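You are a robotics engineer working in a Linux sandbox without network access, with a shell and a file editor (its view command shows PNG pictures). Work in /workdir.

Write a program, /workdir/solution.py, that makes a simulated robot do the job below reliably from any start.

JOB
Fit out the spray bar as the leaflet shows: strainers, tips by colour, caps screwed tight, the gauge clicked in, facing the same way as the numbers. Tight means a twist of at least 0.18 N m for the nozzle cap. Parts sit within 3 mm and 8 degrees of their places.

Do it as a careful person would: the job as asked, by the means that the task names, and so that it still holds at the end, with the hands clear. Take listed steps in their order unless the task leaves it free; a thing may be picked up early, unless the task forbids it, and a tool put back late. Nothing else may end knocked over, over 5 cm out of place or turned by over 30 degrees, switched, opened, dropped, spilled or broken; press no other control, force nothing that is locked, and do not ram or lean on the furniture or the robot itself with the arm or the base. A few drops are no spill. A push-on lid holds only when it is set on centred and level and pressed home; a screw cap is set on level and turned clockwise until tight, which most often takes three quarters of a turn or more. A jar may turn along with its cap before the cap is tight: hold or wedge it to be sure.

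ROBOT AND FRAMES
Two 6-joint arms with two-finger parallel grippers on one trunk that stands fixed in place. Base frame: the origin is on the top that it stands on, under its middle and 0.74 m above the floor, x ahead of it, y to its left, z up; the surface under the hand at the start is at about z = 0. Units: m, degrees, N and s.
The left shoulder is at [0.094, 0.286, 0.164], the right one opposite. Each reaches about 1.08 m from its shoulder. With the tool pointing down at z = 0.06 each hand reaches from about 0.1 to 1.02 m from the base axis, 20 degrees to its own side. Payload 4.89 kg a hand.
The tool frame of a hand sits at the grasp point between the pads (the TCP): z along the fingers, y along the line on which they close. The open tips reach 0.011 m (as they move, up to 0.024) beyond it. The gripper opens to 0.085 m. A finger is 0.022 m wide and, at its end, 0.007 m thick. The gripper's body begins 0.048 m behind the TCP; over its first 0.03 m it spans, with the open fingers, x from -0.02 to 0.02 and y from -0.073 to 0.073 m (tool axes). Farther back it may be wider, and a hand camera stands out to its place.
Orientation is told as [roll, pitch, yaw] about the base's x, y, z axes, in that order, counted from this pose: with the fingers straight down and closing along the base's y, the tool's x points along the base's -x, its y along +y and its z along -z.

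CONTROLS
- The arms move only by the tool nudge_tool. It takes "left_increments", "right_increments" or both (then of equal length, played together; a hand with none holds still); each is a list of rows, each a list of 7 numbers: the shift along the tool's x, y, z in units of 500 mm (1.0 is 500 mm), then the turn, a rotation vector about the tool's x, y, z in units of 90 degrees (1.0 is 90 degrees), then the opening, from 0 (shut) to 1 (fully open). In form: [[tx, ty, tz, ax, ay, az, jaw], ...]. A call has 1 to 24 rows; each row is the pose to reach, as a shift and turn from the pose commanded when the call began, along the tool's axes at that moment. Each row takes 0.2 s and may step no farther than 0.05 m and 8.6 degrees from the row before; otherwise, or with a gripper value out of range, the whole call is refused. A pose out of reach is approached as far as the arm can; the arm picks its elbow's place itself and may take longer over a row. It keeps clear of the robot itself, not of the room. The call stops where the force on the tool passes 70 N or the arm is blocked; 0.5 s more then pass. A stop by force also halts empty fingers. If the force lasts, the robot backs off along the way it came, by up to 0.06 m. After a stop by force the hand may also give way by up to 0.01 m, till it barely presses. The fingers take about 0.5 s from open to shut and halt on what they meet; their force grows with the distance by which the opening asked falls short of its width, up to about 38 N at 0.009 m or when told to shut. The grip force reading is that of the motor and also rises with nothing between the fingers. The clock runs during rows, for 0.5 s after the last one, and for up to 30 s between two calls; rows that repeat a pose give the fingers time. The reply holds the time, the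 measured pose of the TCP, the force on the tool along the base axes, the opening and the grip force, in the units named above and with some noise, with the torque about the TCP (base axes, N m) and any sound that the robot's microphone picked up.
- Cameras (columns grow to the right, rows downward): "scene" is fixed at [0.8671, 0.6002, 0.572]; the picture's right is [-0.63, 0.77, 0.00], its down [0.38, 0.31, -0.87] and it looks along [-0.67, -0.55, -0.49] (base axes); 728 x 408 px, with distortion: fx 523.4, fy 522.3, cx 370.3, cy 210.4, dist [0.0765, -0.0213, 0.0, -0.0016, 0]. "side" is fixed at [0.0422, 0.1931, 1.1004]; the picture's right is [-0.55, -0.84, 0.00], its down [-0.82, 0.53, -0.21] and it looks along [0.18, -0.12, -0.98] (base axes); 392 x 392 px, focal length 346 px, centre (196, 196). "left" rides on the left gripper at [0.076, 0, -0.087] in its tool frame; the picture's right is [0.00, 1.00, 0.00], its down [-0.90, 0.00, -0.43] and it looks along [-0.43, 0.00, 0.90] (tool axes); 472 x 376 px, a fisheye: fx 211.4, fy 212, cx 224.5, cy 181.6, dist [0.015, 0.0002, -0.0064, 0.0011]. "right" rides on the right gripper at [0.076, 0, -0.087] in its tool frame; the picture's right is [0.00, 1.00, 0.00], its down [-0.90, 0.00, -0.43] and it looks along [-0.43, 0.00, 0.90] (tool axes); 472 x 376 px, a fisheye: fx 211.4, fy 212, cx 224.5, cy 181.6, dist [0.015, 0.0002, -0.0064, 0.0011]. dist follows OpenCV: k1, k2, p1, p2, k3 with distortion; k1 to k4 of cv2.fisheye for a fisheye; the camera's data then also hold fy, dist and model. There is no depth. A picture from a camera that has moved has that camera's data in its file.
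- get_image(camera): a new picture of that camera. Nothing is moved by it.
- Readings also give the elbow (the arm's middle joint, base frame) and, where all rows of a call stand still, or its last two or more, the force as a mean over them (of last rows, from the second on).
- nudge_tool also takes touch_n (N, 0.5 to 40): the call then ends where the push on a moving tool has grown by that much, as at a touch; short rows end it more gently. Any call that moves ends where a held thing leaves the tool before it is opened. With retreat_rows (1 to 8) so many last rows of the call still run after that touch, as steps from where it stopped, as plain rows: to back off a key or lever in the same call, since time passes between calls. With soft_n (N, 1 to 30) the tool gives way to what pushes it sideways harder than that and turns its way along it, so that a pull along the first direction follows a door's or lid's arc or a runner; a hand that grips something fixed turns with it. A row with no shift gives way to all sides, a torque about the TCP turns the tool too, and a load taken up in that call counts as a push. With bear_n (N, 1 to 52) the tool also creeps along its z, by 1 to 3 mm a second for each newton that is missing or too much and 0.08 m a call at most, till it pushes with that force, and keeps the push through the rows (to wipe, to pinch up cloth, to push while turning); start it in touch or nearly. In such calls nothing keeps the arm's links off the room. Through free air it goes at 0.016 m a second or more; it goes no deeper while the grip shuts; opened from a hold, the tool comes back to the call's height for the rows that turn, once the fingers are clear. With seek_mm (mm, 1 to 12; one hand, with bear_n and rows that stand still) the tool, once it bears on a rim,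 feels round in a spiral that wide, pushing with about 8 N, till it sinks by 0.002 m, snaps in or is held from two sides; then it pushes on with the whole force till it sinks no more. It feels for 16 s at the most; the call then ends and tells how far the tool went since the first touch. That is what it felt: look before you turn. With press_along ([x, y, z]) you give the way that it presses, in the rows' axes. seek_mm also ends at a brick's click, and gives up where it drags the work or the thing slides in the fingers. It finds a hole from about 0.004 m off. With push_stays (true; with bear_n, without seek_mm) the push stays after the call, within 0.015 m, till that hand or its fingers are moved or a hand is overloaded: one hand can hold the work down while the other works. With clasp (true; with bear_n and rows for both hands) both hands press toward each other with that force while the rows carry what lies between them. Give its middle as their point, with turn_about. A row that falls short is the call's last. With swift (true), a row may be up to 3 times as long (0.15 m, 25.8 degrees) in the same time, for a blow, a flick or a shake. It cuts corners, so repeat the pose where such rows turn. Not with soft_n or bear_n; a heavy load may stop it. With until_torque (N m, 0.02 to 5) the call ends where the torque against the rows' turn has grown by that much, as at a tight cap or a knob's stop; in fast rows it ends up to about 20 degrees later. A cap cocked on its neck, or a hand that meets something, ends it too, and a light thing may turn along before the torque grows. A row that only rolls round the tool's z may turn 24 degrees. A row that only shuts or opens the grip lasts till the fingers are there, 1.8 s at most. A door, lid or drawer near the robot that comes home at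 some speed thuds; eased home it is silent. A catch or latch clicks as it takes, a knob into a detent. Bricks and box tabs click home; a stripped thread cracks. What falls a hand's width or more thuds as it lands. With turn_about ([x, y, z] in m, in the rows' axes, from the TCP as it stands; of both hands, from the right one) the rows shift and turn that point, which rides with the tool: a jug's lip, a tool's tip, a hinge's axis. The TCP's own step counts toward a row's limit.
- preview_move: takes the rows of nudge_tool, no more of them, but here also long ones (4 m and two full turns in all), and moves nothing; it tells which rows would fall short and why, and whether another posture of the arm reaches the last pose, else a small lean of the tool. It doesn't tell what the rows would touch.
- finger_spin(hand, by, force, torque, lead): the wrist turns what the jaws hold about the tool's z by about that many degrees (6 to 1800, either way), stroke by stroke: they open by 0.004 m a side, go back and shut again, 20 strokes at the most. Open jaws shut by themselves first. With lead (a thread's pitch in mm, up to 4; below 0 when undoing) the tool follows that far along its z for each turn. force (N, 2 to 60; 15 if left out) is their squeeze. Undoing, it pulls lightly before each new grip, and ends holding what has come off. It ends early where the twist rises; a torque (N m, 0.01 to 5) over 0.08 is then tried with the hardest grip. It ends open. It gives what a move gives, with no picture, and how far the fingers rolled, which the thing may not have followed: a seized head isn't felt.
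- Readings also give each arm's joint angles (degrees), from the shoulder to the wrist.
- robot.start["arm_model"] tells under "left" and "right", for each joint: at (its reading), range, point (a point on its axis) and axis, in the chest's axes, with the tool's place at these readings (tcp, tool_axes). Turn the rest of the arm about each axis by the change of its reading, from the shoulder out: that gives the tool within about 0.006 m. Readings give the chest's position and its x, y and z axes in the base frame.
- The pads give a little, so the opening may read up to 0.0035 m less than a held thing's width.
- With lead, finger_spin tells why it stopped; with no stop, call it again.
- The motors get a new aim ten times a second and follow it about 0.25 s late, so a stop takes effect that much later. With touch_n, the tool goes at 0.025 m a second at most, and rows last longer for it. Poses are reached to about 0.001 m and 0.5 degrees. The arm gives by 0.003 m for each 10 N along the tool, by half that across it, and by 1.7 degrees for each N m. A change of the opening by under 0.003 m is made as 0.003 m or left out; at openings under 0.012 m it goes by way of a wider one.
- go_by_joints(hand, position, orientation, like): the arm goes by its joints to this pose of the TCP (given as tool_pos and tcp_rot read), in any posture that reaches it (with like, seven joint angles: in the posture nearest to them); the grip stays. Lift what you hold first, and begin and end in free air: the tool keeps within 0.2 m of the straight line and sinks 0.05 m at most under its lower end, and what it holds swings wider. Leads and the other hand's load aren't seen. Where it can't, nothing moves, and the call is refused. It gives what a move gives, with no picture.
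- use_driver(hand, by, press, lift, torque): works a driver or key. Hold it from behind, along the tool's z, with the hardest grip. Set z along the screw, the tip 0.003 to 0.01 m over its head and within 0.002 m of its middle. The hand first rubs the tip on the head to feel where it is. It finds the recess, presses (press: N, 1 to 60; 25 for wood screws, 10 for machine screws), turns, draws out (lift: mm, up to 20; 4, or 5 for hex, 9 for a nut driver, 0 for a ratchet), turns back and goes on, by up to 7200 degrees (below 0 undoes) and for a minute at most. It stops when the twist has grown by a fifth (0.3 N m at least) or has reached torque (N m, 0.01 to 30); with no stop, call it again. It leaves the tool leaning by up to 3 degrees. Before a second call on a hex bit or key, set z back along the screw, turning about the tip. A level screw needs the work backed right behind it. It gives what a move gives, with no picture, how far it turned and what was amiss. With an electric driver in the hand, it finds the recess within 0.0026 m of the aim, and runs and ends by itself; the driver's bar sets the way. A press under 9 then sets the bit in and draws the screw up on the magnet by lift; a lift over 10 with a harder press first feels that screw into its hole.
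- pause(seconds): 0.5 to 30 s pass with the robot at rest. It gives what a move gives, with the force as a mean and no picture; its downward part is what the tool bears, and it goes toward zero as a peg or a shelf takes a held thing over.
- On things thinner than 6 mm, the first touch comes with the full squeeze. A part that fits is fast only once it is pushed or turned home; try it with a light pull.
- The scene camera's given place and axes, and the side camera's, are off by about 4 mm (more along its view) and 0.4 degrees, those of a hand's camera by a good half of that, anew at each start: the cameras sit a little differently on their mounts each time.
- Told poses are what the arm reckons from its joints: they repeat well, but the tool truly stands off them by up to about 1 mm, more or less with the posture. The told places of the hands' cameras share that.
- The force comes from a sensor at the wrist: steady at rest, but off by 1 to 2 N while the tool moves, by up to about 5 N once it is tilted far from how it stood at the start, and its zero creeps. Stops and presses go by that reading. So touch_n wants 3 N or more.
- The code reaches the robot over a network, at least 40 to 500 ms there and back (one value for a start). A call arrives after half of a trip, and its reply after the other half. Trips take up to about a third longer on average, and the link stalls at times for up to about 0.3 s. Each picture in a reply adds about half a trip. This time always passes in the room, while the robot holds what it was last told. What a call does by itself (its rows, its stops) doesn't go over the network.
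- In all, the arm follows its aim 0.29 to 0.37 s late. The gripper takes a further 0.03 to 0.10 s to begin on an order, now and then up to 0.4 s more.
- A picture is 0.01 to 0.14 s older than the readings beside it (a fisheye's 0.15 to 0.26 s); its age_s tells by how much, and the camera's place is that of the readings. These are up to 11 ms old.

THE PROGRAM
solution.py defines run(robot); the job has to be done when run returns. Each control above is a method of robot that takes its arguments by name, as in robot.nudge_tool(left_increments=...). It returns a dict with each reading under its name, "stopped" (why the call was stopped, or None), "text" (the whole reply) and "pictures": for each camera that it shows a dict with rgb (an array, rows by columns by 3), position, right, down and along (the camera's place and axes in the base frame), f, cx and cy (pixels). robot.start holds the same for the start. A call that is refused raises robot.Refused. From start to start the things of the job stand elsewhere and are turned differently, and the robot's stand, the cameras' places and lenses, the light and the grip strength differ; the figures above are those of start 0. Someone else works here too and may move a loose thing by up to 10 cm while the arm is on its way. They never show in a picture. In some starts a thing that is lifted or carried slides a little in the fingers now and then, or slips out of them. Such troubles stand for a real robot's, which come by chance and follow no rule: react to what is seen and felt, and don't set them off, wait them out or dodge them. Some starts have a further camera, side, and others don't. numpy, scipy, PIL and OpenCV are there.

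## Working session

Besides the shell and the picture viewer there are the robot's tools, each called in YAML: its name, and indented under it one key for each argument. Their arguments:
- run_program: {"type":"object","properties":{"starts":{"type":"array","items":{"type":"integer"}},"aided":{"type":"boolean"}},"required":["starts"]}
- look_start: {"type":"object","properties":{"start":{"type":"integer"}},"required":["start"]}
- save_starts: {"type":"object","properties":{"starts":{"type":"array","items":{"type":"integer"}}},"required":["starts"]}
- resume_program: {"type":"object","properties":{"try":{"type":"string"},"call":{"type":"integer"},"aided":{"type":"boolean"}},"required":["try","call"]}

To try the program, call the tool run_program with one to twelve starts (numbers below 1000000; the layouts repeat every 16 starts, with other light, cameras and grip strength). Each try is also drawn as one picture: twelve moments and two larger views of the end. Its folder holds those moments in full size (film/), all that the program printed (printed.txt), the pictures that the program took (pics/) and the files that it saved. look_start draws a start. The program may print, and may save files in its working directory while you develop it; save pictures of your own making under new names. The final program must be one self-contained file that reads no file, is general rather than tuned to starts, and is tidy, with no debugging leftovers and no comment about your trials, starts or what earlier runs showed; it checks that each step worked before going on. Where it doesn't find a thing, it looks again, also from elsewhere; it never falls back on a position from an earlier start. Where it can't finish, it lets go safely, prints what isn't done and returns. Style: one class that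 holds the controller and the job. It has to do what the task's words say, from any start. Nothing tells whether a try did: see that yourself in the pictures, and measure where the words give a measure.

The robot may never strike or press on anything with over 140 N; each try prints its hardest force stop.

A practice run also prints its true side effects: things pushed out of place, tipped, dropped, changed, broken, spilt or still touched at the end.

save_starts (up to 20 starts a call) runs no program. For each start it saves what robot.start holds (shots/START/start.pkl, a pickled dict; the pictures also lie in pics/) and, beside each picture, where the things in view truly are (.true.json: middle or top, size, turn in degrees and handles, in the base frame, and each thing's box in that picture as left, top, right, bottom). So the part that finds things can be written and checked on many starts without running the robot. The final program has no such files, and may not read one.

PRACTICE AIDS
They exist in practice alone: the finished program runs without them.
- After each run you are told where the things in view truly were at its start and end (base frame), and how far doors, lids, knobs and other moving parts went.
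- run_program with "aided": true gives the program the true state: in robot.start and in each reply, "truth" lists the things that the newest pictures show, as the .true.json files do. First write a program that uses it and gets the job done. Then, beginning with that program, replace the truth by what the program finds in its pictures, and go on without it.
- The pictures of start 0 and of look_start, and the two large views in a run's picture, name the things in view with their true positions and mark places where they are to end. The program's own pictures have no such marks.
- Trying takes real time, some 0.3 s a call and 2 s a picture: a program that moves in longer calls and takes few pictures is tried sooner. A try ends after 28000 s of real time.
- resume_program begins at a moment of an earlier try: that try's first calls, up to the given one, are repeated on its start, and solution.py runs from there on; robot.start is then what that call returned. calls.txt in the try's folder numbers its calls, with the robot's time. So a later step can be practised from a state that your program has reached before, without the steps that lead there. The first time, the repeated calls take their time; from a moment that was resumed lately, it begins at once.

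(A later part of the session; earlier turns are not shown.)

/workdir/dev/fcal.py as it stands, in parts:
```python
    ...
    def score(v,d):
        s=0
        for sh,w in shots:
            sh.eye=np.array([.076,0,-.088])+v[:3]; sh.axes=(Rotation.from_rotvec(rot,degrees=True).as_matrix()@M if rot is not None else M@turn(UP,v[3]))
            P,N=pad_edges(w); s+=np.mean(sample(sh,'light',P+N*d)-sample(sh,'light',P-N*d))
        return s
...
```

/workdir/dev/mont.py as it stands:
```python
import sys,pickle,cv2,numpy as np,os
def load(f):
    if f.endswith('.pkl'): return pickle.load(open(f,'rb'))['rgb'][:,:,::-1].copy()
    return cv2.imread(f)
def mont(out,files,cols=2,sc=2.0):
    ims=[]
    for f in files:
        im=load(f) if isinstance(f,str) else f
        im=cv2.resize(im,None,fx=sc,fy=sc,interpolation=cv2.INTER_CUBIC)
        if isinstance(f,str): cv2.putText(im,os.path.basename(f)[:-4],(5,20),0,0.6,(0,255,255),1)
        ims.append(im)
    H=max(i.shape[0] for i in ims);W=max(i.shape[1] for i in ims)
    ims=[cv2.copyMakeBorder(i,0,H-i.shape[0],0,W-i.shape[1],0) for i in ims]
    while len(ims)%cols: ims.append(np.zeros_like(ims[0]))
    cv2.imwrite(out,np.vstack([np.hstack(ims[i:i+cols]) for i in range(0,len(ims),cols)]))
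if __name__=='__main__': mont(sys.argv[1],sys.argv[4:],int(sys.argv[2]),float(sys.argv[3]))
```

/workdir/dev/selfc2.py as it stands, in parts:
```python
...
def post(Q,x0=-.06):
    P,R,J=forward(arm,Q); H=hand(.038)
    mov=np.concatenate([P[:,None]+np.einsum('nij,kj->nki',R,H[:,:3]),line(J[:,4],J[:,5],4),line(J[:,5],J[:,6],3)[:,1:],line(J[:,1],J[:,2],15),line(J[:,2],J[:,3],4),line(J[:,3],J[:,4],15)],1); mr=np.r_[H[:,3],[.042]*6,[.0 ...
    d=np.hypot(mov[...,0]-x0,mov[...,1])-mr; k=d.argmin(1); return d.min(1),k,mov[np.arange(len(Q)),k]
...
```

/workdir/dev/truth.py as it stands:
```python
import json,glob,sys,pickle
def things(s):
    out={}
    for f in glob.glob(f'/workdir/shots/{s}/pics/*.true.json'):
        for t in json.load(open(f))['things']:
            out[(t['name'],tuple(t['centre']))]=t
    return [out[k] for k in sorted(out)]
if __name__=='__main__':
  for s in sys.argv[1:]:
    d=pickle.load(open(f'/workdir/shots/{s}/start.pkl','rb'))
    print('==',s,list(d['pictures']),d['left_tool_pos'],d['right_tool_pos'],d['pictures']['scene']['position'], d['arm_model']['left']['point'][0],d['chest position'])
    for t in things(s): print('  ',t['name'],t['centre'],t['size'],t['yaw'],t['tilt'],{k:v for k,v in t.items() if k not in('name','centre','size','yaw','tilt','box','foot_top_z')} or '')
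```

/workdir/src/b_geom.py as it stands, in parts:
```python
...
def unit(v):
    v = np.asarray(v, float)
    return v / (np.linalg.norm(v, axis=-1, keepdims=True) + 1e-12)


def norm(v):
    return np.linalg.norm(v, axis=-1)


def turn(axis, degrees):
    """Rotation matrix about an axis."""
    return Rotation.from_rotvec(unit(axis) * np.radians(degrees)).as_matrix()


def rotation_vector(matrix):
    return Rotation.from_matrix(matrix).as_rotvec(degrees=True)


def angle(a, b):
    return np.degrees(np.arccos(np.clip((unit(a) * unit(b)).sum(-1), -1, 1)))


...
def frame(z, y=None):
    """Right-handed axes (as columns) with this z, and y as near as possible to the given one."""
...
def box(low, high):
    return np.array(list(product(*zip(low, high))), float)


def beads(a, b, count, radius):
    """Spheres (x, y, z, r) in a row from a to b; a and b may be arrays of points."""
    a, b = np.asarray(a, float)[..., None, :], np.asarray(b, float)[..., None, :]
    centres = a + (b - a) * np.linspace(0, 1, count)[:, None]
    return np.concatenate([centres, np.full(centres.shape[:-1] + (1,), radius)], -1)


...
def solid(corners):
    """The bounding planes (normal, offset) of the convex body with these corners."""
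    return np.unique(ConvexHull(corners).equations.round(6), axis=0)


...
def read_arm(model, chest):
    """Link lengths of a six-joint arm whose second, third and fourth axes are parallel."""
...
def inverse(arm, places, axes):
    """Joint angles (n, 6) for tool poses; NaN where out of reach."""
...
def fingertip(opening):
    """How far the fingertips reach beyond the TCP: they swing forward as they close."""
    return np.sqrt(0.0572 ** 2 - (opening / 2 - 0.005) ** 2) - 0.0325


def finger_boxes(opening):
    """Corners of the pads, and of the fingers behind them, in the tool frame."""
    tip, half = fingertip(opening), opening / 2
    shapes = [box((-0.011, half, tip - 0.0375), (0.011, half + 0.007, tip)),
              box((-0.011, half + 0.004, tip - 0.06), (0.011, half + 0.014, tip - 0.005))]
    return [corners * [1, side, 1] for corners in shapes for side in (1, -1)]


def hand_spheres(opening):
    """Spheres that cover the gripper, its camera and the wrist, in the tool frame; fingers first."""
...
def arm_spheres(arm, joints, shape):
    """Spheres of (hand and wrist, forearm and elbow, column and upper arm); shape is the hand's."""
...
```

View /workdir/v/a.png

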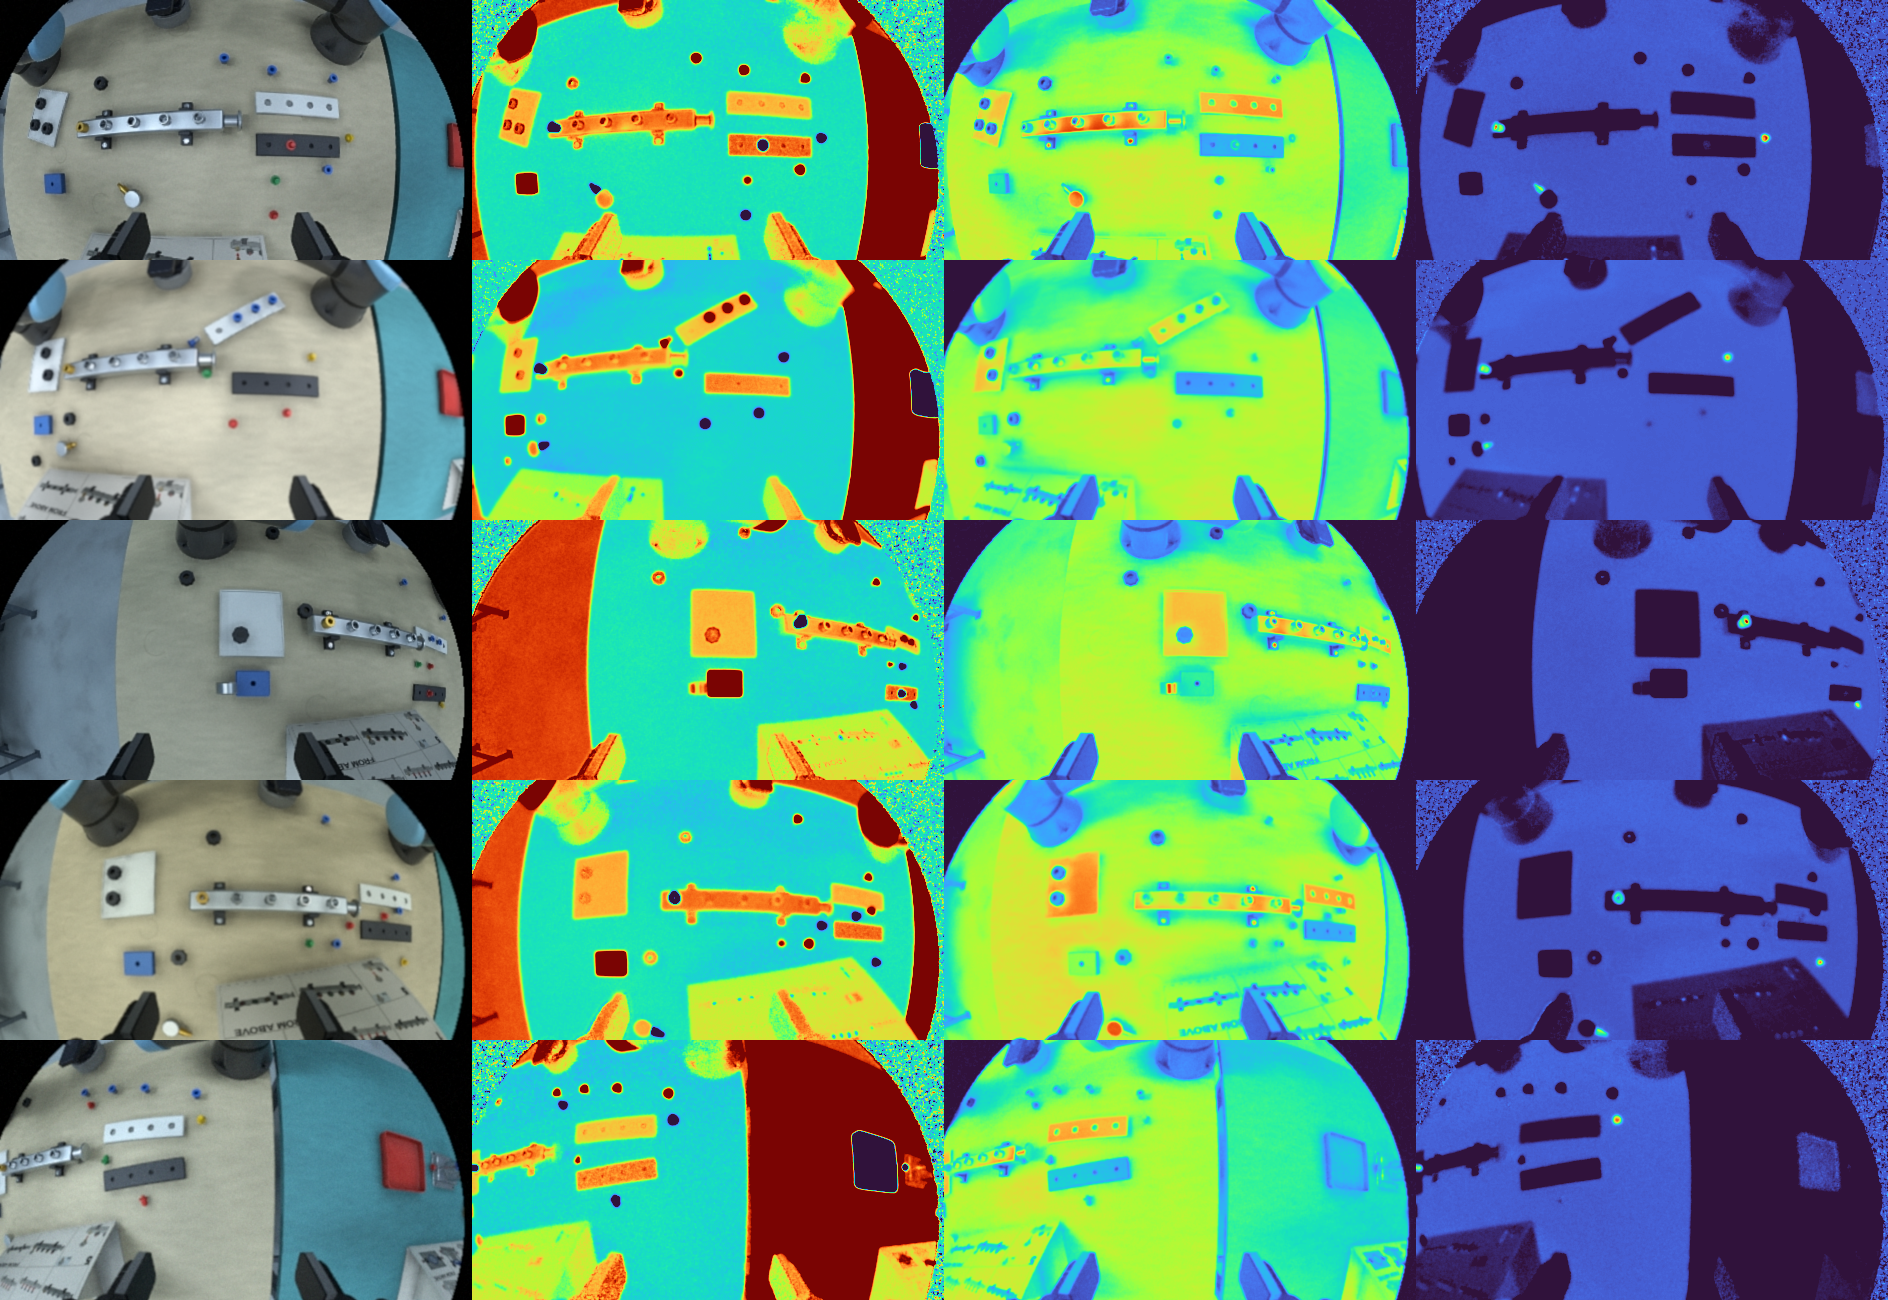

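```bash
cd /workdir; cat > src/a_head.py <<'EOF'
"""Fit out the spray bar: strainers, tips by colour, caps screwed tight, then the gauge.

Everything is found with the two hand cameras. Lengths are in metres unless they are scaled by MM,
and angles are in degrees. A pose is a place and a matrix whose columns are the axes.
"""
from itertools import combinations, product
from types import SimpleNamespace as Record

import cv2
import numpy as np
from scipy.ndimage import distance_transform_edt, map_coordinates, maximum_filter
from scipy.optimize import least_squares, minimize
from scipy.spatial import ConvexHull
from scipy.spatial.transform import Rotation

MM = 0.001
X, Y, UP = np.eye(3)
DOWN = np.diag([-1.0, 1.0, -1.0])
CIRCLE = np.array([[np.cos(a), np.sin(a), 0.0] for a in np.radians(np.arange(0, 360, 15))])

HANDS = ("left", "right")
FULL_OPENING = 0.085
CAMERA_EYE = np.array([0.076, 0.0, -0.088])  # in the tool frame, before calibration
CAMERA_AXES = np.array([[0, 1, 0], [-0.9022, 0, -0.4313], [-0.4313, 0, 0.9022]]).T

TABLE_LOW, TABLE_HIGH = np.array([-0.07, -0.62]), np.array([0.74, 0.59])
TIP_COLOURS = ("red", "yellow", "green", "red")  # as the leaflet gives them for necks 1 to 4
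NECK_PLACES = (0.257, 0.192, 0.127, 0.062)       # along the bar, from the gauge's socket
NECK_TOP = 0.0745
CAP_TORQUE = 0.3                                 # N m
EOF
python3 - <<'EOF'
s=open('/workdir/src/b_geom.py').read()
s=s.replace('''def rotation_vector''','''def turn_by(vector):
    """Rotation matrices for rotation vectors."""
    return Rotation.from_rotvec(vector, degrees=True).as_matrix()


def rotation_vector''')
s=s.replace('''    """Rotation matrix about an axis."""
    return Rotation.from_rotvec(unit(axis) * np.radians(degrees)).as_matrix()''','''    """Rotation matrices about an axis."""
    return turn_by(np.multiply.outer(degrees, unit(axis)))''')
s=s.replace("- 0.0325","- 0.0331")
open('/workdir/src/b_geom.py','w').write(s)
EOF
cat > src/c_things.py <<'EOF'


# ---------------------------------------------------------------- the things of the job

def lathe(*rings):
    """Corners of a convex turned shape, from its (radius, height) pairs in millimetres."""
    return np.vstack([CIRCLE * radius + UP * height for radius, height in rings]) * MM


def drum(radius, low, high):
    return lathe((radius, low), (radius, high))


def make_kind(name, paints, plain=(), rests=(0,), levels=(0,), holds=(), round_part=True, **more):
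    """A kind of part, about its middle, with z pointing up as it sits on the bar.

    paints: the convex pieces that show in each colour layer; plain: its other pieces;
    rests: the tilts at which it stays put; levels: heights (mm) of what it may stand on;
    holds: (height, width, depths behind the fingertips, whether it can be mounted so) of its grips.
    """
    pieces = [piece for group in paints.values() for piece in group] + list(plain)
    points = np.vstack(pieces)
    return Record(name=name, paints=paints, points=points, reach=norm(points).max(),
                  solids=[solid(piece) for piece in pieces], rests=rests, levels=np.array(levels) * MM,
                  holds=holds, round=round_part, **more)


# seat: height of the middle over the neck when mounted; entry: the same when it first can touch;
# home: the height from which it finds its way alone; lean: the most that the tool may lean to it.
STRAINER = make_kind(
    "strainer", {"blue": [drum(10.5, 8.8, 12), drum(6.7, -1, 9)]}, [drum(6.7, -12, -1)],
    rests=(0, 80, 180), levels=(0, 5), holds=[(10.4, 21, (5, 3.5), True), (-5, 13.4, (4,), False)],
    seat=-0.0087, entry=0.012, home=0.004, lean=50)
TIPS = {colour: make_kind(
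    colour + " tip", {colour: [lathe((3.6, -12), (4.2, -11), (4.2, -6)), drum(10.5, -6, -3),
                               lathe((6.5, -3), (6.1, 8), (4.2, 12))]},
    rests=(0, 41, 108, 180), levels=(0, 6), holds=[(4, 13, (4, 2), True), (-4.5, 21, (3,), False)],
    seat=0.0093, entry=0.0153, home=0.012, lean=40) for colour in set(TIP_COLOURS)}
CAP = make_kind(
    "cap", {"dark": [lathe((16.4, -9.5), (16.4, 6), (15, 9.5))]},
    rests=(0, 90, 180), levels=(0, 8), holds=[(0, 33, (4, 1.5), True)],
    seat=0.0045, entry=0.031, home=0.0065, lean=50)
GAUGE = make_kind(
    "gauge", {"brass": [lathe((3, -35), (4, -33.5), (4, -21)), drum(7.3, -21, -3)],
              "steel": [drum(20, -11, 11)[:, [2, 0, 1]] + UP * 0.015]},
    rests=(0, 90), holds=[(15, 40, (7, 4), True)], round_part=False,
    seat=0.0205, entry=0.035, home=0.032, lean=70)
SOCKET = make_kind("socket", {"brass": [drum(11, -17, 0)]})

# In the bar's frame, whose x is the side of the numbers and whose y runs from the socket to the inlet.
BAR_BOXES = [box((-18, -22, 0), (18, 330, 58)) * MM] + [
    box((-wide, middle - 13, 0), (wide, middle + 13, high)) * MM
    for middle in (32, 224) for wide, high in ((44, 14), (26, 36))]
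# In the leaflet's frame, whose x points from its lower edge to its back.
LEAFLET = np.array([(x, y, z) for y in (-0.21, 0.21) for x, z in ((0, 0), (0.193, 0.265), (0.193, 0))])
# The robot's own camera post.
POST = np.vstack([[(-0.06, 0, 0.03, 0.05)], beads((-0.04, 0, 0.11), (-0.15, 0, 0.11), 4, 0.04),
                  beads((-0.045, 0, 0.15), (-0.19, 0, 0.8), 24, 0.022)])


def placed(points, thing):
    return thing.place + points @ thing.axes.T


def stand_height(kind, axes):
    """Height of a part's middle over the surface that it rests on."""
    return -(kind.points @ axes[2]).min()


def rest_axes(kind, tilt, heading):
    """Axes of a part at rest; a lying gauge has its dial, which is its x, down."""
    return turn(UP, heading) @ turn(Y, tilt)
EOF
cat > src/d_cam.py <<'EOF'


# ---------------------------------------------------------------- pictures

def project(shot, points):
    """Pixels (column, row) of points in a fisheye picture."""
    local = (points - shot.eye) @ shot.axes
    radius = norm(local[..., :2]) + 1e-12
    theta = np.arctan2(radius, local[..., 2])
    bent = theta * np.polyval(shot.lens.bend, np.minimum(theta, 1.3) ** 2)
    return local[..., :2] * (bent / radius)[..., None] * shot.lens.focal + shot.lens.centre


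def make_lens(picture):
    """A fisheye's figures, with the line of sight of each pixel in the camera's axes."""
    rows, columns = picture["rgb"].shape[:2]
    lens = Record(focal=np.array([picture["f"], picture["fy"]]), centre=np.array([picture["cx"], picture["cy"]]),
                  bend=[*picture["dist"][::-1], 1.0])
    flat = (np.moveaxis(np.mgrid[:rows, :columns][::-1], 0, -1) - lens.centre) / lens.focal
    bent = theta = norm(flat) + 1e-12
    for _ in range(5):
        theta = bent / np.polyval(lens.bend, np.minimum(theta, 1.3) ** 2)
    lens.sight = np.dstack([flat * (np.sin(theta) / bent)[..., None], np.cos(theta)])
    lens.outside = bent > 1.09
    return lens


def solid_distance(shot, planes):
    """For each pixel, the distance to a convex body; infinite where its line of sight misses."""
    rate = shot.sight @ planes[:, :3].T.astype(np.float32)
    cut = -(planes[:, :3] @ shot.eye + planes[:, 3]).astype(np.float32) / np.where(rate == 0, 1e-9, rate)
    enter, leave = np.where(rate < 0, cut, 0).max(-1), np.where(rate >= 0, cut, np.inf).min(-1)
    return np.where(enter < leave, enter, np.inf)


def sphere_distance(shot, spheres):
    """For each pixel, about the distance to the nearest of these spheres; infinite where it sees none."""
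    canvas = np.full(shot.sight.shape[:2], np.inf, np.float32)
    offsets = spheres[:, :3] - shot.eye
    for k in np.argsort(-norm(offsets)):
        far, radius = norm(offsets[k]), spheres[k, 3]
        if radius < 0.95 * far and angle(offsets[k], shot.axes[:, 2]) < 65 + np.degrees(np.arcsin(radius / far)):
            rim = CIRCLE * np.tan(np.arcsin(radius / far)) + UP
            corners = project(shot, shot.eye + rim @ frame(offsets[k]).T)
            cv2.fillPoly(canvas, [corners.round().astype(np.int32)], float(far))
    return canvas


def split_layers(rgb, table_colour):
    """Brightness relative to the table top, and for each paint how surely (0 to 1) a pixel shows it."""
    r, g, b = np.moveaxis(cv2.GaussianBlur(rgb.astype(np.float32), (0, 0), 0.5) / table_colour, 2, 0)

    def lead(strong, weak):
        return (strong - weak) / (strong + weak + 0.08)

    def ramp(value, none, full):
        return np.clip((value - none) / (full - none), 0, 1)

    light, cool, warm = (r + g + b) / 3, lead(b, r), lead(np.minimum(r, g), b)
    layers = {"blue": ramp(np.minimum(cool, 2.5 * lead(b, g)), 0.2, 0.5),
              "red": ramp(lead(r, g) - np.maximum(warm, 0), 0.1, 0.45),
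              "green": ramp(np.minimum(lead(g, r), 2.5 * lead(g, b)), 0.08, 0.34),
              "yellow": ramp(warm, 0.15, 0.55), "brass": ramp(warm, 0.08, 0.3),
              "dark": ramp(light, 0.65, 0.4) * ramp(np.abs(cool - 0.05), 0.3, 0.2),
              "steel": ramp(cool, 0.015, 0.07) * ramp(cool, 0.3, 0.2),
              "bare": ramp(np.abs(cool), 0.06, 0.02), "log": np.log(light + 0.06)}
    return layers


def sample(shot, layer, points):
    """Values of a layer at points in space; NaN outside the picture."""
    pixels = project(shot, points)
    return map_coordinates(layer, [pixels[..., 1], pixels[..., 0]], order=1, cval=np.nan)


def visible(shot, layer, hidden):
    """One of the picture's layers, with NaN where it is hidden."""
    return np.where(hidden, np.nan, shot.layers[layer])


def contrast(shot, layer, high, low, gain):
    """Mean evidence, from -1 to 1, that the layer is higher at the points high than at the points low."""
    step = gain * np.nan_to_num(sample(shot, layer, high) - sample(shot, layer, low))
    return np.mean(step / (1 + np.abs(step)), -1)


def climb(score, start, steps):
    """The parameters near start with the highest score, and that score; steps are their scales."""
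    steps = np.asarray(steps, float)
    simplex = np.vstack([np.zeros(len(steps)), np.eye(len(steps))])
    best = minimize(lambda u: -score(start + u * steps), simplex[0], method="Nelder-Mead",
                    options={"initial_simplex": simplex, "xatol": 0.02, "fatol": 1e-5})
    return start + best.x * steps, -best.fun


def outline_distance(shot, pieces, pixels):
    """Distance in pixels to the outline of some convex pieces; negative inside."""
    nearest = np.inf
    for piece in pieces:
        corners = project(shot, piece)
        side = corners[-len(CIRCLE):].mean(0) - corners[:len(CIRCLE)].mean(0)
        a, b = unit(side + 1e-9)
        normals = CIRCLE[:, :2] @ [[a, b], [-b, a]]
        nearest = np.minimum(nearest, (pixels @ normals.T - (corners @ normals.T).max(0)).max(1))
    return nearest


def gather(shots, kind, place, loose, paints=None, margin=0.008):
    """The pixels round a part in each picture, with what they show of each of its paints."""
    patches = []
    for shot, paint in product(shots, paints or kind.paints):
        far = norm(place - shot.eye)
        near = shot.sight @ unit(place - shot.eye).astype(np.float32) > np.cos((kind.reach + margin) / far)
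        shown = near & ~shot.hand
        if loose:
            shown &= np.isinf(shot.depth) if paint in ("dark", "steel") else shot.depth > far
        if shown.any():
            patches.append(Record(shot=shot, paint=paint, pixels=np.argwhere(shown)[:, ::-1].astype(float),
                                  values=shot.layers[paint][shown]))
    return patches


def render(patches, kind, part, swell=0.0):
    """What the patches would show of a part; the gauge's case hides its stem, and the stem its case."""
    values = []
    for patch in patches:
        cover = {}
        for paint, pieces in kind.paints.items():
            distance = outline_distance(patch.shot, [placed(piece, part) for piece in pieces], patch.pixels)
            cover[paint] = 0.5 - 0.5 * np.tanh(distance - swell)
        if kind is GAUGE:
            front = "brass" if (patch.shot.eye - part.place) @ part.axes[:, 2] < -0.03 else "steel"
            cover = {paint: value if paint == front else value * (1 - cover[front]) for paint, value in cover.items()}
        values.append(cover[patch.paint])
    return np.concatenate(values)


def agreement(model, seen):
    """How well (0 to 1) a rendered part matches the pictures, going by the pixels on and beside it."""
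    seen = seen * (model > 1e-4)
    return 2 * model @ seen / (model @ model + seen @ seen + 8)


def fit_pose(patches, kind, guess, shifts, turns=(), pivot=np.zeros(3)):
    """The pose near guess that explains the patches best, with its match (0 to 1) and its misfit.

    shifts and turns are the ways in which the part may differ from the guess, each as long as its
    standard deviation; the turns are about the pivot, a point of the part.
    """
    if not patches:
        return Record(kind=kind, place=guess.place, axes=guess.axes, match=0.0, misfit=np.inf)
    shifts, turns = np.reshape(shifts, (-1, 3)), np.reshape(turns, (-1, 3))
    seen = np.concatenate([patch.values for patch in patches])

    def pose(u):
        axes = turn_by(u[1 + len(shifts):] @ turns) @ guess.axes
        return Record(kind=kind, place=guess.place + u[1:1 + len(shifts)] @ shifts + (guess.axes - axes) @ pivot, axes=axes)

    def errors(u):
        return np.concatenate([render(patches, kind, pose(u), 0.1 * u[0]) - seen, u])

    start = np.zeros(1 + len(shifts) + len(turns))
    best = least_squares(errors, start, method="lm", x_scale="jac", diff_step=None, xtol=1e-3, ftol=1e-3, max_nfev=200)
    part = pose(best.x)
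    part.match, part.misfit = agreement(best.fun[:len(seen)] + seen, seen), 2 * best.cost
    return part


def rest_guesses(kind, centre):
    """Poses at rest whose painted pieces have their middle over this point."""
    middle = np.vstack([piece for group in kind.paints.values() for piece in group]).mean(0)
    for tilt in kind.rests:
        upright = tilt % 180 == 0
        for heading in range(0, (1 if kind.round else 180) if upright else 360, 30):
            axes = rest_axes(kind, tilt, heading)
            yield Record(place=centre - axes @ middle, axes=axes, tilt=tilt)


def free_turns(kind, axes, tilt=3.0):
    """The turns of a part at rest: freely about the vertical, where that shows, and a little aslant."""
    return [X * tilt, Y * tilt] + ([] if kind.round and abs(axes[2, 2]) > 0.98 else [UP * 30])
EOF
cat > dev/load.py <<'EOF'
import sys,pickle,glob,time,json
sys.path.insert(0,'/workdir/dev')
exec(''.join(open(f).read() for f in sorted(glob.glob('/workdir/src/?_*.py')) if 'c_cam' not in f))
from mont import mont
EOF
mv src/c_cam.py dev/old_c_cam.py; python3 -c "
import pickle
p=pickle.load(open('data/s0/left1.pkl','rb')); print(p['truth'] if not isinstance(p['truth'],list) else p['truth'][:2]); print(p['last'].keys())
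d=pickle.load(open('shots/0/start.pkl','rb')); print(d.keys()); print(d['arm_model']['left'])"
```

```text
[{'name': 'nozzle strainer', 'centre': [0.185, 0.381, 0.012], 'size': [0.021, 0.021, 0.024], 'yaw': -31.0, 'tilt': 0, 'foot_top_z': [0.0, 0.024]}, {'name': 'spray tip', 'centre': [0.345, 0.271, 0.018], 'size': [0.021, 0.021, 0.024], 'yaw': -90.0, 'tilt': 0, 'foot_top_z': [0.006, 0.03]}]
dict_keys(['stopped', 'text', 'clock', 'left_tool_pos', 'left_tcp_rot', 'left_wrist_force', 'left_mean force', 'left_wrist_torque', 'left_opening', 'left_grasp_force', 'left_joint angles', 'left_elbow', 'right_tool_pos', 'right_tcp_rot', 'right_wrist_force', 'right_mean force', 'right_wrist_torque', 'right_opening', 'right_grasp_force', 'right_joint angles', 'right_elbow', "left joints allow a turn about the tool's z of", 'chest position', 'chest axes', 'truth'])
dict_keys(['stopped', 'text', 'clock', 'left_tool_pos', 'left_tcp_rot', 'left_wrist_force', 'left_wrist_torque', 'left_opening', 'left_grasp_force', 'left_joint angles', 'left_elbow', 'right_tool_pos', 'right_tcp_rot', 'right_wrist_force', 'right_wrist_torque', 'right_opening', 'right_grasp_force', 'right_joint angles', 'right_elbow', 'chest position', 'chest axes', 'pictures', 'arm_model'])
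{'at': [-14.26, -15.14, 0.0, 103.04, 87.91, 90.0, -14.27], 'range': [[-170.0, 170.0], [-95.0, 112.0], [0.0, 0.0], [2.0, 164.0], [-66.0, 273.0], [-170.0, 170.0], [-175.0, 175.0]], 'point': [[0.06, 0.42, 0.0], [0.094, 0.2863, 0.0], [0.094, 0.2863, 0.0], [-0.0459, 0.3859, 0.4103], [0.3338, 0.4824, 0.4247], [0.3651, 0.3593, 0.4247], [0.462, 0.3839, 0.3247]], 'axis': [[0.0, 0.0, -1.0], [-0.2463, 0.9692, 0.0], [0.0, 0.0, 0.0], [-0.2463, 0.9692, 0.0], [0.2463, -0.9692, 0.0], [0.9692, 0.2463, 0.0003], [-0.0003, -0.0002, 1.0]], 'slides': [False, False, False, False, False, False, False], 'tcp': [0.4621, 0.3839, 0.1827], 'tool_axes': [[-1.0, 0.0002, -0.0003], [0.0002, 1.0, 0.0002], [0.0003, 0.0002, -1.0]]}
```

```bash
cd /workdir; cat > src/e_find.py <<'EOF'


# ---------------------------------------------------------------- finding things

def level_grid(low, high, cell, height):
    xs, ys = np.arange(low[0], high[0], cell), np.arange(low[1], high[1], cell)
    return np.stack(np.meshgrid(xs, ys, [height], indexing="ij"), -1)[:, :, 0]


def read_grid(grid, values, points):
    """Values of a map at the cells under these points."""
    cells = (points[..., :2] - grid[0, 0, :2]) / (grid[1, 0, 0] - grid[0, 0, 0])
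    return map_coordinates(values, [cells[..., 0], cells[..., 1]], order=1, mode="nearest")


def top_views(shots, layer, grid, loose=True):
    """A layer of each picture as it falls on a level grid; NaN where that isn't seen."""
    return np.array([sample(shot, visible(shot, layer, shot.hand | (loose & np.isfinite(shot.depth))), grid)
                     for shot in shots])


def find_spots(shots, paint, radius, height, count, low=TABLE_LOW, high=TABLE_HIGH):
    """The points at this height that look most like the middle of a lone patch of a paint."""
    cell = 0.003
    grid = level_grid(low, high, cell, height)
    total, weight = 0.0, 0.0
    for view in top_views(shots, paint, grid):
        known = np.isfinite(view).astype(float)
        (core, cover), (wide, _) = [
            (blurred[..., 0] / (blurred[..., 1] + 1e-6), blurred[..., 1])
            for blurred in (cv2.GaussianBlur(np.dstack([np.nan_to_num(view), known]), (0, 0), scale * radius / cell)
                            for scale in (0.5, 1.4))]
        total, weight = total + cover * (core - 1.2 * wide), weight + cover
    score = total / (weight + 0.5)
    peaks = (score == maximum_filter(score, 7)) & (score > 0.03)
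    return grid[peaks][np.argsort(-score[peaks])[:count]]


def locate(shots, kind, spot, thorough=True):
    """The resting pose of a part near a spot."""
    patches = gather(shots, kind, spot, loose=True, margin=0.02 if kind is GAUGE else 0.01)
    if not patches:
        return fit_pose(patches, kind, Record(place=spot, axes=np.eye(3)), [])
    seen = np.concatenate([patch.values for patch in patches])
    guesses = sorted(rest_guesses(kind, spot), key=lambda guess: np.sum((render(patches, kind, guess) - seen) ** 2))
    fits = []
    for tilt in kind.rests:
        for guess in [guess for guess in guesses if guess.tilt == tilt][:2 if thorough else 1]:
            part = fit_pose(patches, kind, guess, np.eye(3) * 0.01, free_turns(kind, guess.axes))
            foot = part.place[2] - stand_height(kind, part.axes)
            part.misfit += min(foot / 0.002, 0) ** 2 + min(foot / 0.004, 3) ** 2
            fits.append(part)
    part = min(fits, key=lambda fit: fit.misfit)
    feet = part.place[2] - stand_height(kind, part.axes) - kind.levels
    if thorough and np.abs(feet).min() < 0.0025:
        part.place = part.place - UP * min(feet, key=abs)
        part = fit_pose(patches, kind, part, np.diag([0.005, 0.005, 0.0005]), free_turns(kind, part.axes, 1.0))
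    return part


def find_leaflet(shots):
    """The leaflet, by the patch of table that it covers."""
    grid = level_grid(TABLE_LOW, TABLE_HIGH, 0.004, 0.0)
    bare = np.nan_to_num(np.fmax.reduce(top_views(shots, "bare", grid)), nan=0.5)
    edge = [((0, y, 0), X) for y in np.linspace(-0.2, 0.2, 21)]
    edge += [((x, -0.21 * side, 0), Y * side) for x in np.linspace(0.012, 0.08, 6) for side in (1, -1)]
    points, inward = np.array(edge).swapaxes(0, 1)

    def score(poses):
        poses = np.reshape(poses, (-1, 3))
        axes, places = turn(UP, poses[:, 2]).swapaxes(1, 2), (poses * [1, 1, 0])[:, None]
        return sum(sign * read_grid(grid, bare, places + (points + inward * depth) @ axes).mean(1)
                   for sign, depth in ((1, -0.006), (-0.5, 0.006), (-0.5, 0.06)))

    poses = np.array(list(product(np.arange(0.3, 0.66, 0.008), np.arange(-0.36, 0.36, 0.02), range(-45, 46, 3))))
    (x, y, yaw), match = climb(lambda pose: score(pose)[0], poses[score(poses).argmax()], (0.004, 0.01, 2))
    return Record(place=np.array([x, y, 0]), axes=turn(UP, yaw), match=match)


def find_bar(shots):
    """The bar, by its brass socket and the steel top that runs from it."""
    ys = np.linspace(0.02, 0.29, 28)
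    inner, outer = [np.array([(x * side, y, 0.057) for y in ys for side in (1, -1)]) for x in (0.014, 0.021)]
    tops = [(shot, visible(shot, "steel", shot.hand)) for shot in shots]
    bars = []
    for spot in find_spots(shots, "brass", 0.011, NECK_TOP - 0.006, 4):
        guess = Record(place=spot * [1, 1, 0] + UP * NECK_TOP, axes=np.eye(3))
        socket = fit_pose(gather(shots, SOCKET, guess.place, True), SOCKET, guess, np.diag([0.005, 0.005, 0.001]))

        def score(yaw):
            axes, place = turn(UP, yaw).swapaxes(1, 2), socket.place * [1, 1, 0]
            return np.mean([contrast(shot, steel, place + inner @ axes, place + outer @ axes, 3) for shot, steel in tops], 0)

        yaws = np.arange(0, 360, 0.25)
        scores = cv2.GaussianBlur(np.tile(score(yaws), 3)[None], (0, 0), 2)[0, len(yaws):-len(yaws)]
        bars.append(Record(place=socket.place * [1, 1, 0], axes=turn(UP, yaws[scores.argmax()]),
                           match=scores.max() * socket.match))
    return max(bars, key=lambda bar: bar.match, default=Record(match=0.0))


def find_rim(shots, guess):
    """The middle of an empty neck's bright rim near guess, and how clearly it shows."""
    logs = [(shot, visible(shot, "log", shot.hand)) for shot in shots]

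    def score(places):
        places = places[..., None, :]
        return np.mean([contrast(shot, log, places + CIRCLE * 0.0091, places + CIRCLE * beside, 4)
                        for shot, log in logs for beside in (0.0068, 0.0068, 0.0111)], 0)

    places = guess + level_grid((-0.007, -0.007), (0.0071, 0.0071), 0.0007, 0.0).reshape(-1, 3)
    return climb(lambda place: score(place) - 0.01 * ((place[2] - guess[2]) / MM) ** 2,
                 places[score(places).argmax()], [0.0005] * 3)


def camera_offset(shot, tool, opening):
    """How far the camera stands off its given place, in the tool frame, going by the pads' outline."""
    tip, half = fingertip(opening) - 0.0011, opening / 2
    runs = [((0.0105, half + 0.0015, tip), (0.0105, half + 0.0055, tip), (0.7, 0, 0.7), 8),
            ((0.0085, half, tip), (-0.0095, half, tip), (0.3, -0.9, 0.3), 8),
            ((-0.0115, half, tip - 0.004), (-0.0115, half, tip - 0.03), (-0.2, -1, -0.2), 8),
            ((0.0105, half + 0.007, tip - 0.002), (0.0105, half + 0.007, tip - 0.007), (0.2, 1, 0.2), 6)]
    edge = np.vstack([np.linspace(a, b, count) * [1, side, 1] for a, b, _, count in runs for side in (1, -1)])
    out = np.vstack([[unit(way) * [1, side, 1]] * count for _, _, way, count in runs for side in (1, -1)])
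    light, offset = np.exp(shot.layers["log"]), np.zeros(3)
    for reach in (0.004, 0.002, 0.001):
        offset, match = climb(lambda shift: contrast(shot, light, placed(edge - shift + out * reach, tool),
                                                     placed(edge - shift - out * reach, tool), 1.5), offset, [reach / 2] * 3)
    return offset, match
EOF
cat > dev/offl.py <<'EOF'
exec(open('/workdir/dev/load.py').read())
st=pickle.load(open('/workdir/shots/0/start.pkl','rb'))
ARMS={h:read_arm(st['arm_model'][h],np.array(st['chest position'])) for h in HANDS}
LENS=make_lens(st['pictures']['left'])
def tool_of(last,h): return Record(place=np.array(last[h+'_tool_pos']),axes=Rotation.from_euler('xyz',last[h+'_tcp_rot'],degrees=True).as_matrix()@DOWN)
def mk(p,h,off=np.zeros(3),solids=()):
    last=p['last']; tool=tool_of(last,h); op=last[h+'_opening']
    lens=make_lens(p)
    shot=Record(lens=lens,eye=placed(CAMERA_EYE+off,tool),axes=tool.axes@CAMERA_AXES,tool=tool,opening=op,rgb=p['rgb'])
    shot.sight=(lens.sight@shot.axes.T).astype(np.float32)
    hs=hand_spheres(op).copy(); hs[:,:3]=placed(hs[:,:3],tool)
    shot.hand=lens.outside|np.isfinite(np.min([sphere_distance(shot,hs)]+[solid_distance(shot,solid(placed(c,tool))) for c in finger_boxes(op)],0))
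    sp=[POST]
    for k in HANDS:
        t=tool_of(last,k); g=arm_spheres(ARMS[k],inverse(ARMS[k],t.place,t.axes),hand_spheres(last[k+'_opening']))
        sp+=[x[0] for x in (g[1:] if k==h else g)]
    shot.depth=np.min([sphere_distance(shot,np.vstack(sp))]+[solid_distance(shot,s) for s in solids],0)
    g=shot.eye[:2]-shot.sight[...,:2]*(shot.eye[2]/np.minimum(shot.sight[...,2:],-1e-3))
    table=((g>TABLE_LOW)&(g<TABLE_HIGH)).all(-1)&~shot.hand&np.isinf(shot.depth)
    shot.layers=split_layers(p['rgb'],np.median(p['rgb'][table],0).astype(np.float32))
    return shot
def ld(f): return pickle.load(open(f,'rb'))
def draw(shot,pts,im=None,col=(0,255,255),sc=1):
    if im is None: im=cv2.resize(shot.rgb[:,:,::-1],None,fx=sc,fy=sc,interpolation=cv2.INTER_CUBIC)
    for u,v in project(shot,np.reshape(pts,(-1,3))): cv2.circle(im,(int(((u+.5)*sc-.5)*16),int(((v+.5)*sc-.5)*16)),10,col,-1,cv2.LINE_AA,4)
    return im
EOF
cat > dev/t1.py <<'EOF'
exec(open('/workdir/dev/offl.py').read())
from truth import things
ims=[]
for s in range(16):
    t0=time.time(); offs={}
    for h in HANDS:
        rs=[]
        for k in (0,1,3):
            sh=mk(ld(f'data/s{s}/{h}{k}.pkl'),h); rs.append(camera_offset(sh,sh.tool,sh.opening))
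        offs[h]=rs[0][0]
        print(s,h,[(np.round(o*1e3,1).tolist(),round(m,2)) for o,m in rs])
    shots=[mk(ld(f'data/s{s}/{h}{k}.pkl'),h,offs[h]) for h in HANDS for k in (0,1)]
    t1=time.time(); lf=find_leaflet(shots); t2=time.time(); bar=find_bar(shots); t3=time.time()
    T=[t for t in things(s) if t['name']=='leaflet'][0]
    yaw=lambda a:np.degrees(np.arctan2(a[1,0],a[0,0]))
    print('   leaflet',np.round((placed(X*0.0965,lf)-T['centre'])[:2]*1e3),round(yaw(lf.axes)-90-T['yaw'],1),round(lf.match,2),'bar',bar.place.round(4),round(yaw(bar.axes),2),round(bar.match,2),'t %.1f %.1f %.1f'%(t1-t0,t2-t1,t3-t2))
    pickle.dump((offs,lf,bar),open(f'data/s{s}/scene.pk','wb'))
    if s in (2,9,13):
        for sh in (shots[0],shots[3]):
            im=draw(sh,placed(LEAFLET,lf)); 
            for y in NECK_PLACES+(0,): draw(sh,placed(np.array([0,y,NECK_TOP]),bar),im,(0,0,255))
            im[sh.hand]=im[sh.hand]//2+np.uint8([0,60,0]); m=np.isfinite(sh.depth); im[m]=im[m]//2+np.uint8([0,0,90]); ims.append(im)
mont('v/a.png',ims,3,1.3)
EOF
python3 dev/t1.py
```

```text
0 left [([-2.1, 2.7, 2.7], np.float64(0.46)), ([-2.2, 2.7, 2.9], np.float64(0.45)), ([-2.0, 2.6, 3.0], np.float64(0.45))]
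0 right [([-0.7, -1.3, 3.8], np.float64(0.47)), ([-0.8, -1.4, 3.8], np.float64(0.47)), ([-0.7, -1.3, 3.6], np.float64(0.46))]
   leaflet [ 4. -4.] -0.9 0.83 bar [ 0.2996 -0.1727  0.    ] -0.75 0.32 t 1.4 0.4 0.4
1 left [([0.1, -0.5, 4.7], np.float64(0.45)), ([0.3, -0.5, 4.9], np.float64(0.4)), ([0.3, -0.6, 4.4], np.float64(0.46))]
1 right [([2.1, 0.6, -3.4], np.float64(0.49)), ([2.3, 0.6, -3.2], np.float64(0.38)), ([2.0, 0.6, -3.3], np.float64(0.47))]
   leaflet [3. 3.] -0.2 0.61 bar [ 0.2975 -0.1218  0.    ] -0.75 0.37 t 1.2 0.3 0.4
2 left [([3.3, 1.8, -2.0], np.float64(0.38)), ([3.2, 1.8, -2.0], np.float64(0.41)), ([3.3, 1.8, -2.1], np.float64(0.44))]
2 right [([-2.3, 0.3, 1.2], np.float64(0.42)), ([-2.3, 0.2, 1.2], np.float64(0.43)), ([-2.5, 0.2, 1.5], np.float64(0.41))]
   leaflet [ 4. -3.] -0.4 0.4 bar [ 0.2476 -0.2218  0.    ] -1.5 0.36 t 1.3 0.3 0.3
3 left [([-0.5, -0.1, 2.4], np.float64(0.46)), ([-0.7, -0.2, 2.7], np.float64(0.45)), ([-0.6, -0.2, 2.9], np.float64(0.48))]
3 right [([-1.2, 0.5, 1.9], np.float64(0.48)), ([-1.1, 0.5, 1.7], np.float64(0.45)), ([-1.2, 0.4, 1.9], np.float64(0.47))]
   leaflet [6. 1.] -0.2 0.74 bar [ 0.2988 -0.1731  0.    ] -1.0 0.32 t 1.3 0.3 0.4
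4 left [([-2.0, 2.8, 1.2], np.float64(0.47)), ([-1.9, 2.8, 1.2], np.float64(0.44)), ([-1.9, 2.8, 1.2], np.float64(0.45))]
4 right [([1.9, -2.3, 2.0], np.float64(0.39)), ([1.8, -2.4, 2.1], np.float64(0.41)), ([1.9, -2.4, 2.1], np.float64(0.44))]
   leaflet [5. 0.] 0.1 0.67 bar [ 0.2989 -0.1718  0.    ] -0.75 0.34 t 1.3 0.3 0.4
5 left [([0.6, 0.7, 1.3], np.float64(0.43)), ([0.6, 0.6, 1.4], np.float64(0.39)), ([0.7, 0.5, 1.6], np.float64(0.44))]
5 right [([-2.2, 2.3, -0.5], np.float64(0.45)), ([-2.1, 2.3, -0.7], np.float64(0.42)), ([-2.1, 2.2, -0.6], np.float64(0.44))]
   leaflet [ 5. -3.] -0.2 0.59 bar [ 0.2989 -0.1729  0.    ] -1.0 0.33 t 1.2 0.3 0.4
6 left [([-1.5, 1.1, 2.5], np.float64(0.43)), ([-1.6, 1.1, 2.9], np.float64(0.44)), ([-1.4, 1.0, 2.7], np.float64(0.45))]
6 right [([0.2, 0.8, 0.5], np.float64(0.46)), ([0.2, 0.7, 0.7], np.float64(0.43)), ([0.2, 0.7, 0.6], np.float64(0.47))]
   leaflet [4. 2.] 0.0 0.77 bar [ 0.2982 -0.1729  0.    ] -0.75 0.36 t 1.2 0.3 0.4
7 left [([-1.5, -0.2, 1.5], np.float64(0.35)), ([-1.6, -0.2, 1.6], np.float64(0.41)), ([-1.5, -0.2, 1.8], np.float64(0.44))]
7 right [([0.8, 0.5, 5.9], np.float64(0.44)), ([0.9, 0.5, 5.8], np.float64(0.45)), ([1.0, 0.5, 5.7], np.float64(0.45))]
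   leaflet [5. 0.] -0.1 0.76 bar [ 0.2991 -0.2717  0.    ] -1.25 0.29 t 1.2 0.3 0.4
8 left [([0.0, -1.8, 0.9], np.float64(0.42)), ([-0.0, -1.8, 1.0], np.float64(0.42)), ([-0.0, -1.8, 1.2], np.float64(0.46))]
8 right [([-0.6, -0.8, 2.5], np.float64(0.49)), ([-0.6, -0.8, 2.7], np.float64(0.45)), ([-0.6, -0.8, 2.5], np.float64(0.48))]
   leaflet [ 6. -5.] -0.6 0.69 bar [ 0.2991 -0.1728  0.    ] -1.0 0.36 t 1.2 0.3 0.4
9 left [([0.0, 1.2, -2.1], np.float64(0.47)), ([-0.6, 1.2, -2.0], np.float64(0.38)), ([0.2, 1.1, -1.9], np.float64(0.48))]
9 right [([1.8, 0.2, 1.2], np.float64(0.47)), ([1.9, 0.3, 1.0], np.float64(0.42)), ([1.8, 0.2, 1.2], np.float64(0.45))]
   leaflet [ 5. -4.] -0.7 0.42 bar [ 0.2482 -0.1751  0.    ] -1.25 0.39 t 1.3 0.3 0.4
10 left [([-1.5, 1.4, 1.8], np.float64(0.44)), ([-1.5, 1.4, 2.1], np.float64(0.45)), ([-1.2, 1.3, 2.2], np.float64(0.47))]
10 right [([0.8, -0.8, -1.5], np.float64(0.46)), ([0.9, -0.8, -1.6], np.float64(0.45)), ([0.8, -0.8, -1.5], np.float64(0.47))]
   leaflet [ 5. -4.] -0.1 0.72 bar [ 0.2992 -0.1731  0.    ] -0.75 0.34 t 1.2 0.3 0.4
11 left [([-2.1, 3.2, 3.4], np.float64(0.41)), ([-2.1, 3.2, 3.5], np.float64(0.41)), ([-2.1, 3.1, 3.5], np.float64(0.49))]
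11 right [([1.8, -0.7, 3.3], np.float64(0.48)), ([2.0, -0.7, 3.1], np.float64(0.41)), ([1.9, -0.7, 3.3], np.float64(0.45))]
   leaflet [ 6. -1.] 0.9 0.55 bar [ 0.3001 -0.2228  0.    ] -0.75 0.36 t 1.2 0.3 0.4
12 left [([-1.4, 1.2, 2.7], np.float64(0.42)), ([-1.8, 1.2, 3.2], np.float64(0.44)), ([-1.6, 1.1, 3.1], np.float64(0.44))]
12 right [([-1.5, 0.3, 0.7], np.float64(0.45)), ([-1.4, 0.3, 0.7], np.float64(0.45)), ([-1.4, 0.3, 0.7], np.float64(0.45))]
   leaflet [ 6. -0.] -0.7 0.76 bar [ 0.2993 -0.1727  0.    ] -1.0 0.32 t 1.2 0.3 0.4
13 left [([-0.0, 0.8, -3.3], np.float64(0.49)), ([-0.1, 0.8, -3.2], np.float64(0.44)), ([0.1, 0.8, -3.2], np.float64(0.48))]
13 right [([-0.4, -2.0, -0.8], np.float64(0.44)), ([0.5, -1.6, -1.3], np.float64(0.33)), ([-0.3, -2.0, -0.8], np.float64(0.43))]
   leaflet [3. 0.] 0.6 0.64 bar [ 0.2986 -0.1726  0.    ] -0.75 0.39 t 1.2 0.3 0.4
14 left [([-5.2, 0.3, 4.2], np.float64(0.37)), ([-5.3, 0.2, 4.3], np.float64(0.42)), ([-5.2, 0.2, 4.6], np.float64(0.44))]
14 right [([-1.8, 2.0, 0.7], np.float64(0.49)), ([-1.9, 2.0, 0.7], np.float64(0.46)), ([-1.8, 2.0, 0.7], np.float64(0.49))]
   leaflet [ 2. -2.] -0.6 0.74 bar [ 0.2984 -0.1719  0.    ] -0.75 0.35 t 1.2 0.3 0.4
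15 left [([3.3, -1.6, -4.0], np.float64(0.38)), ([3.0, -1.5, -3.3], np.float64(0.36)), ([3.2, -1.6, -3.1], np.float64(0.43))]
15 right [([2.4, 0.1, -2.5], np.float64(0.47)), ([2.3, 0.0, -2.4], np.float64(0.43)), ([2.4, 0.1, -2.6], np.float64(0.45))]
   leaflet [ 4. -0.] 0.0 0.75 bar [ 0.2989 -0.1728  0.    ] -1.0 0.3 t 1.2 0.3 0.4
```

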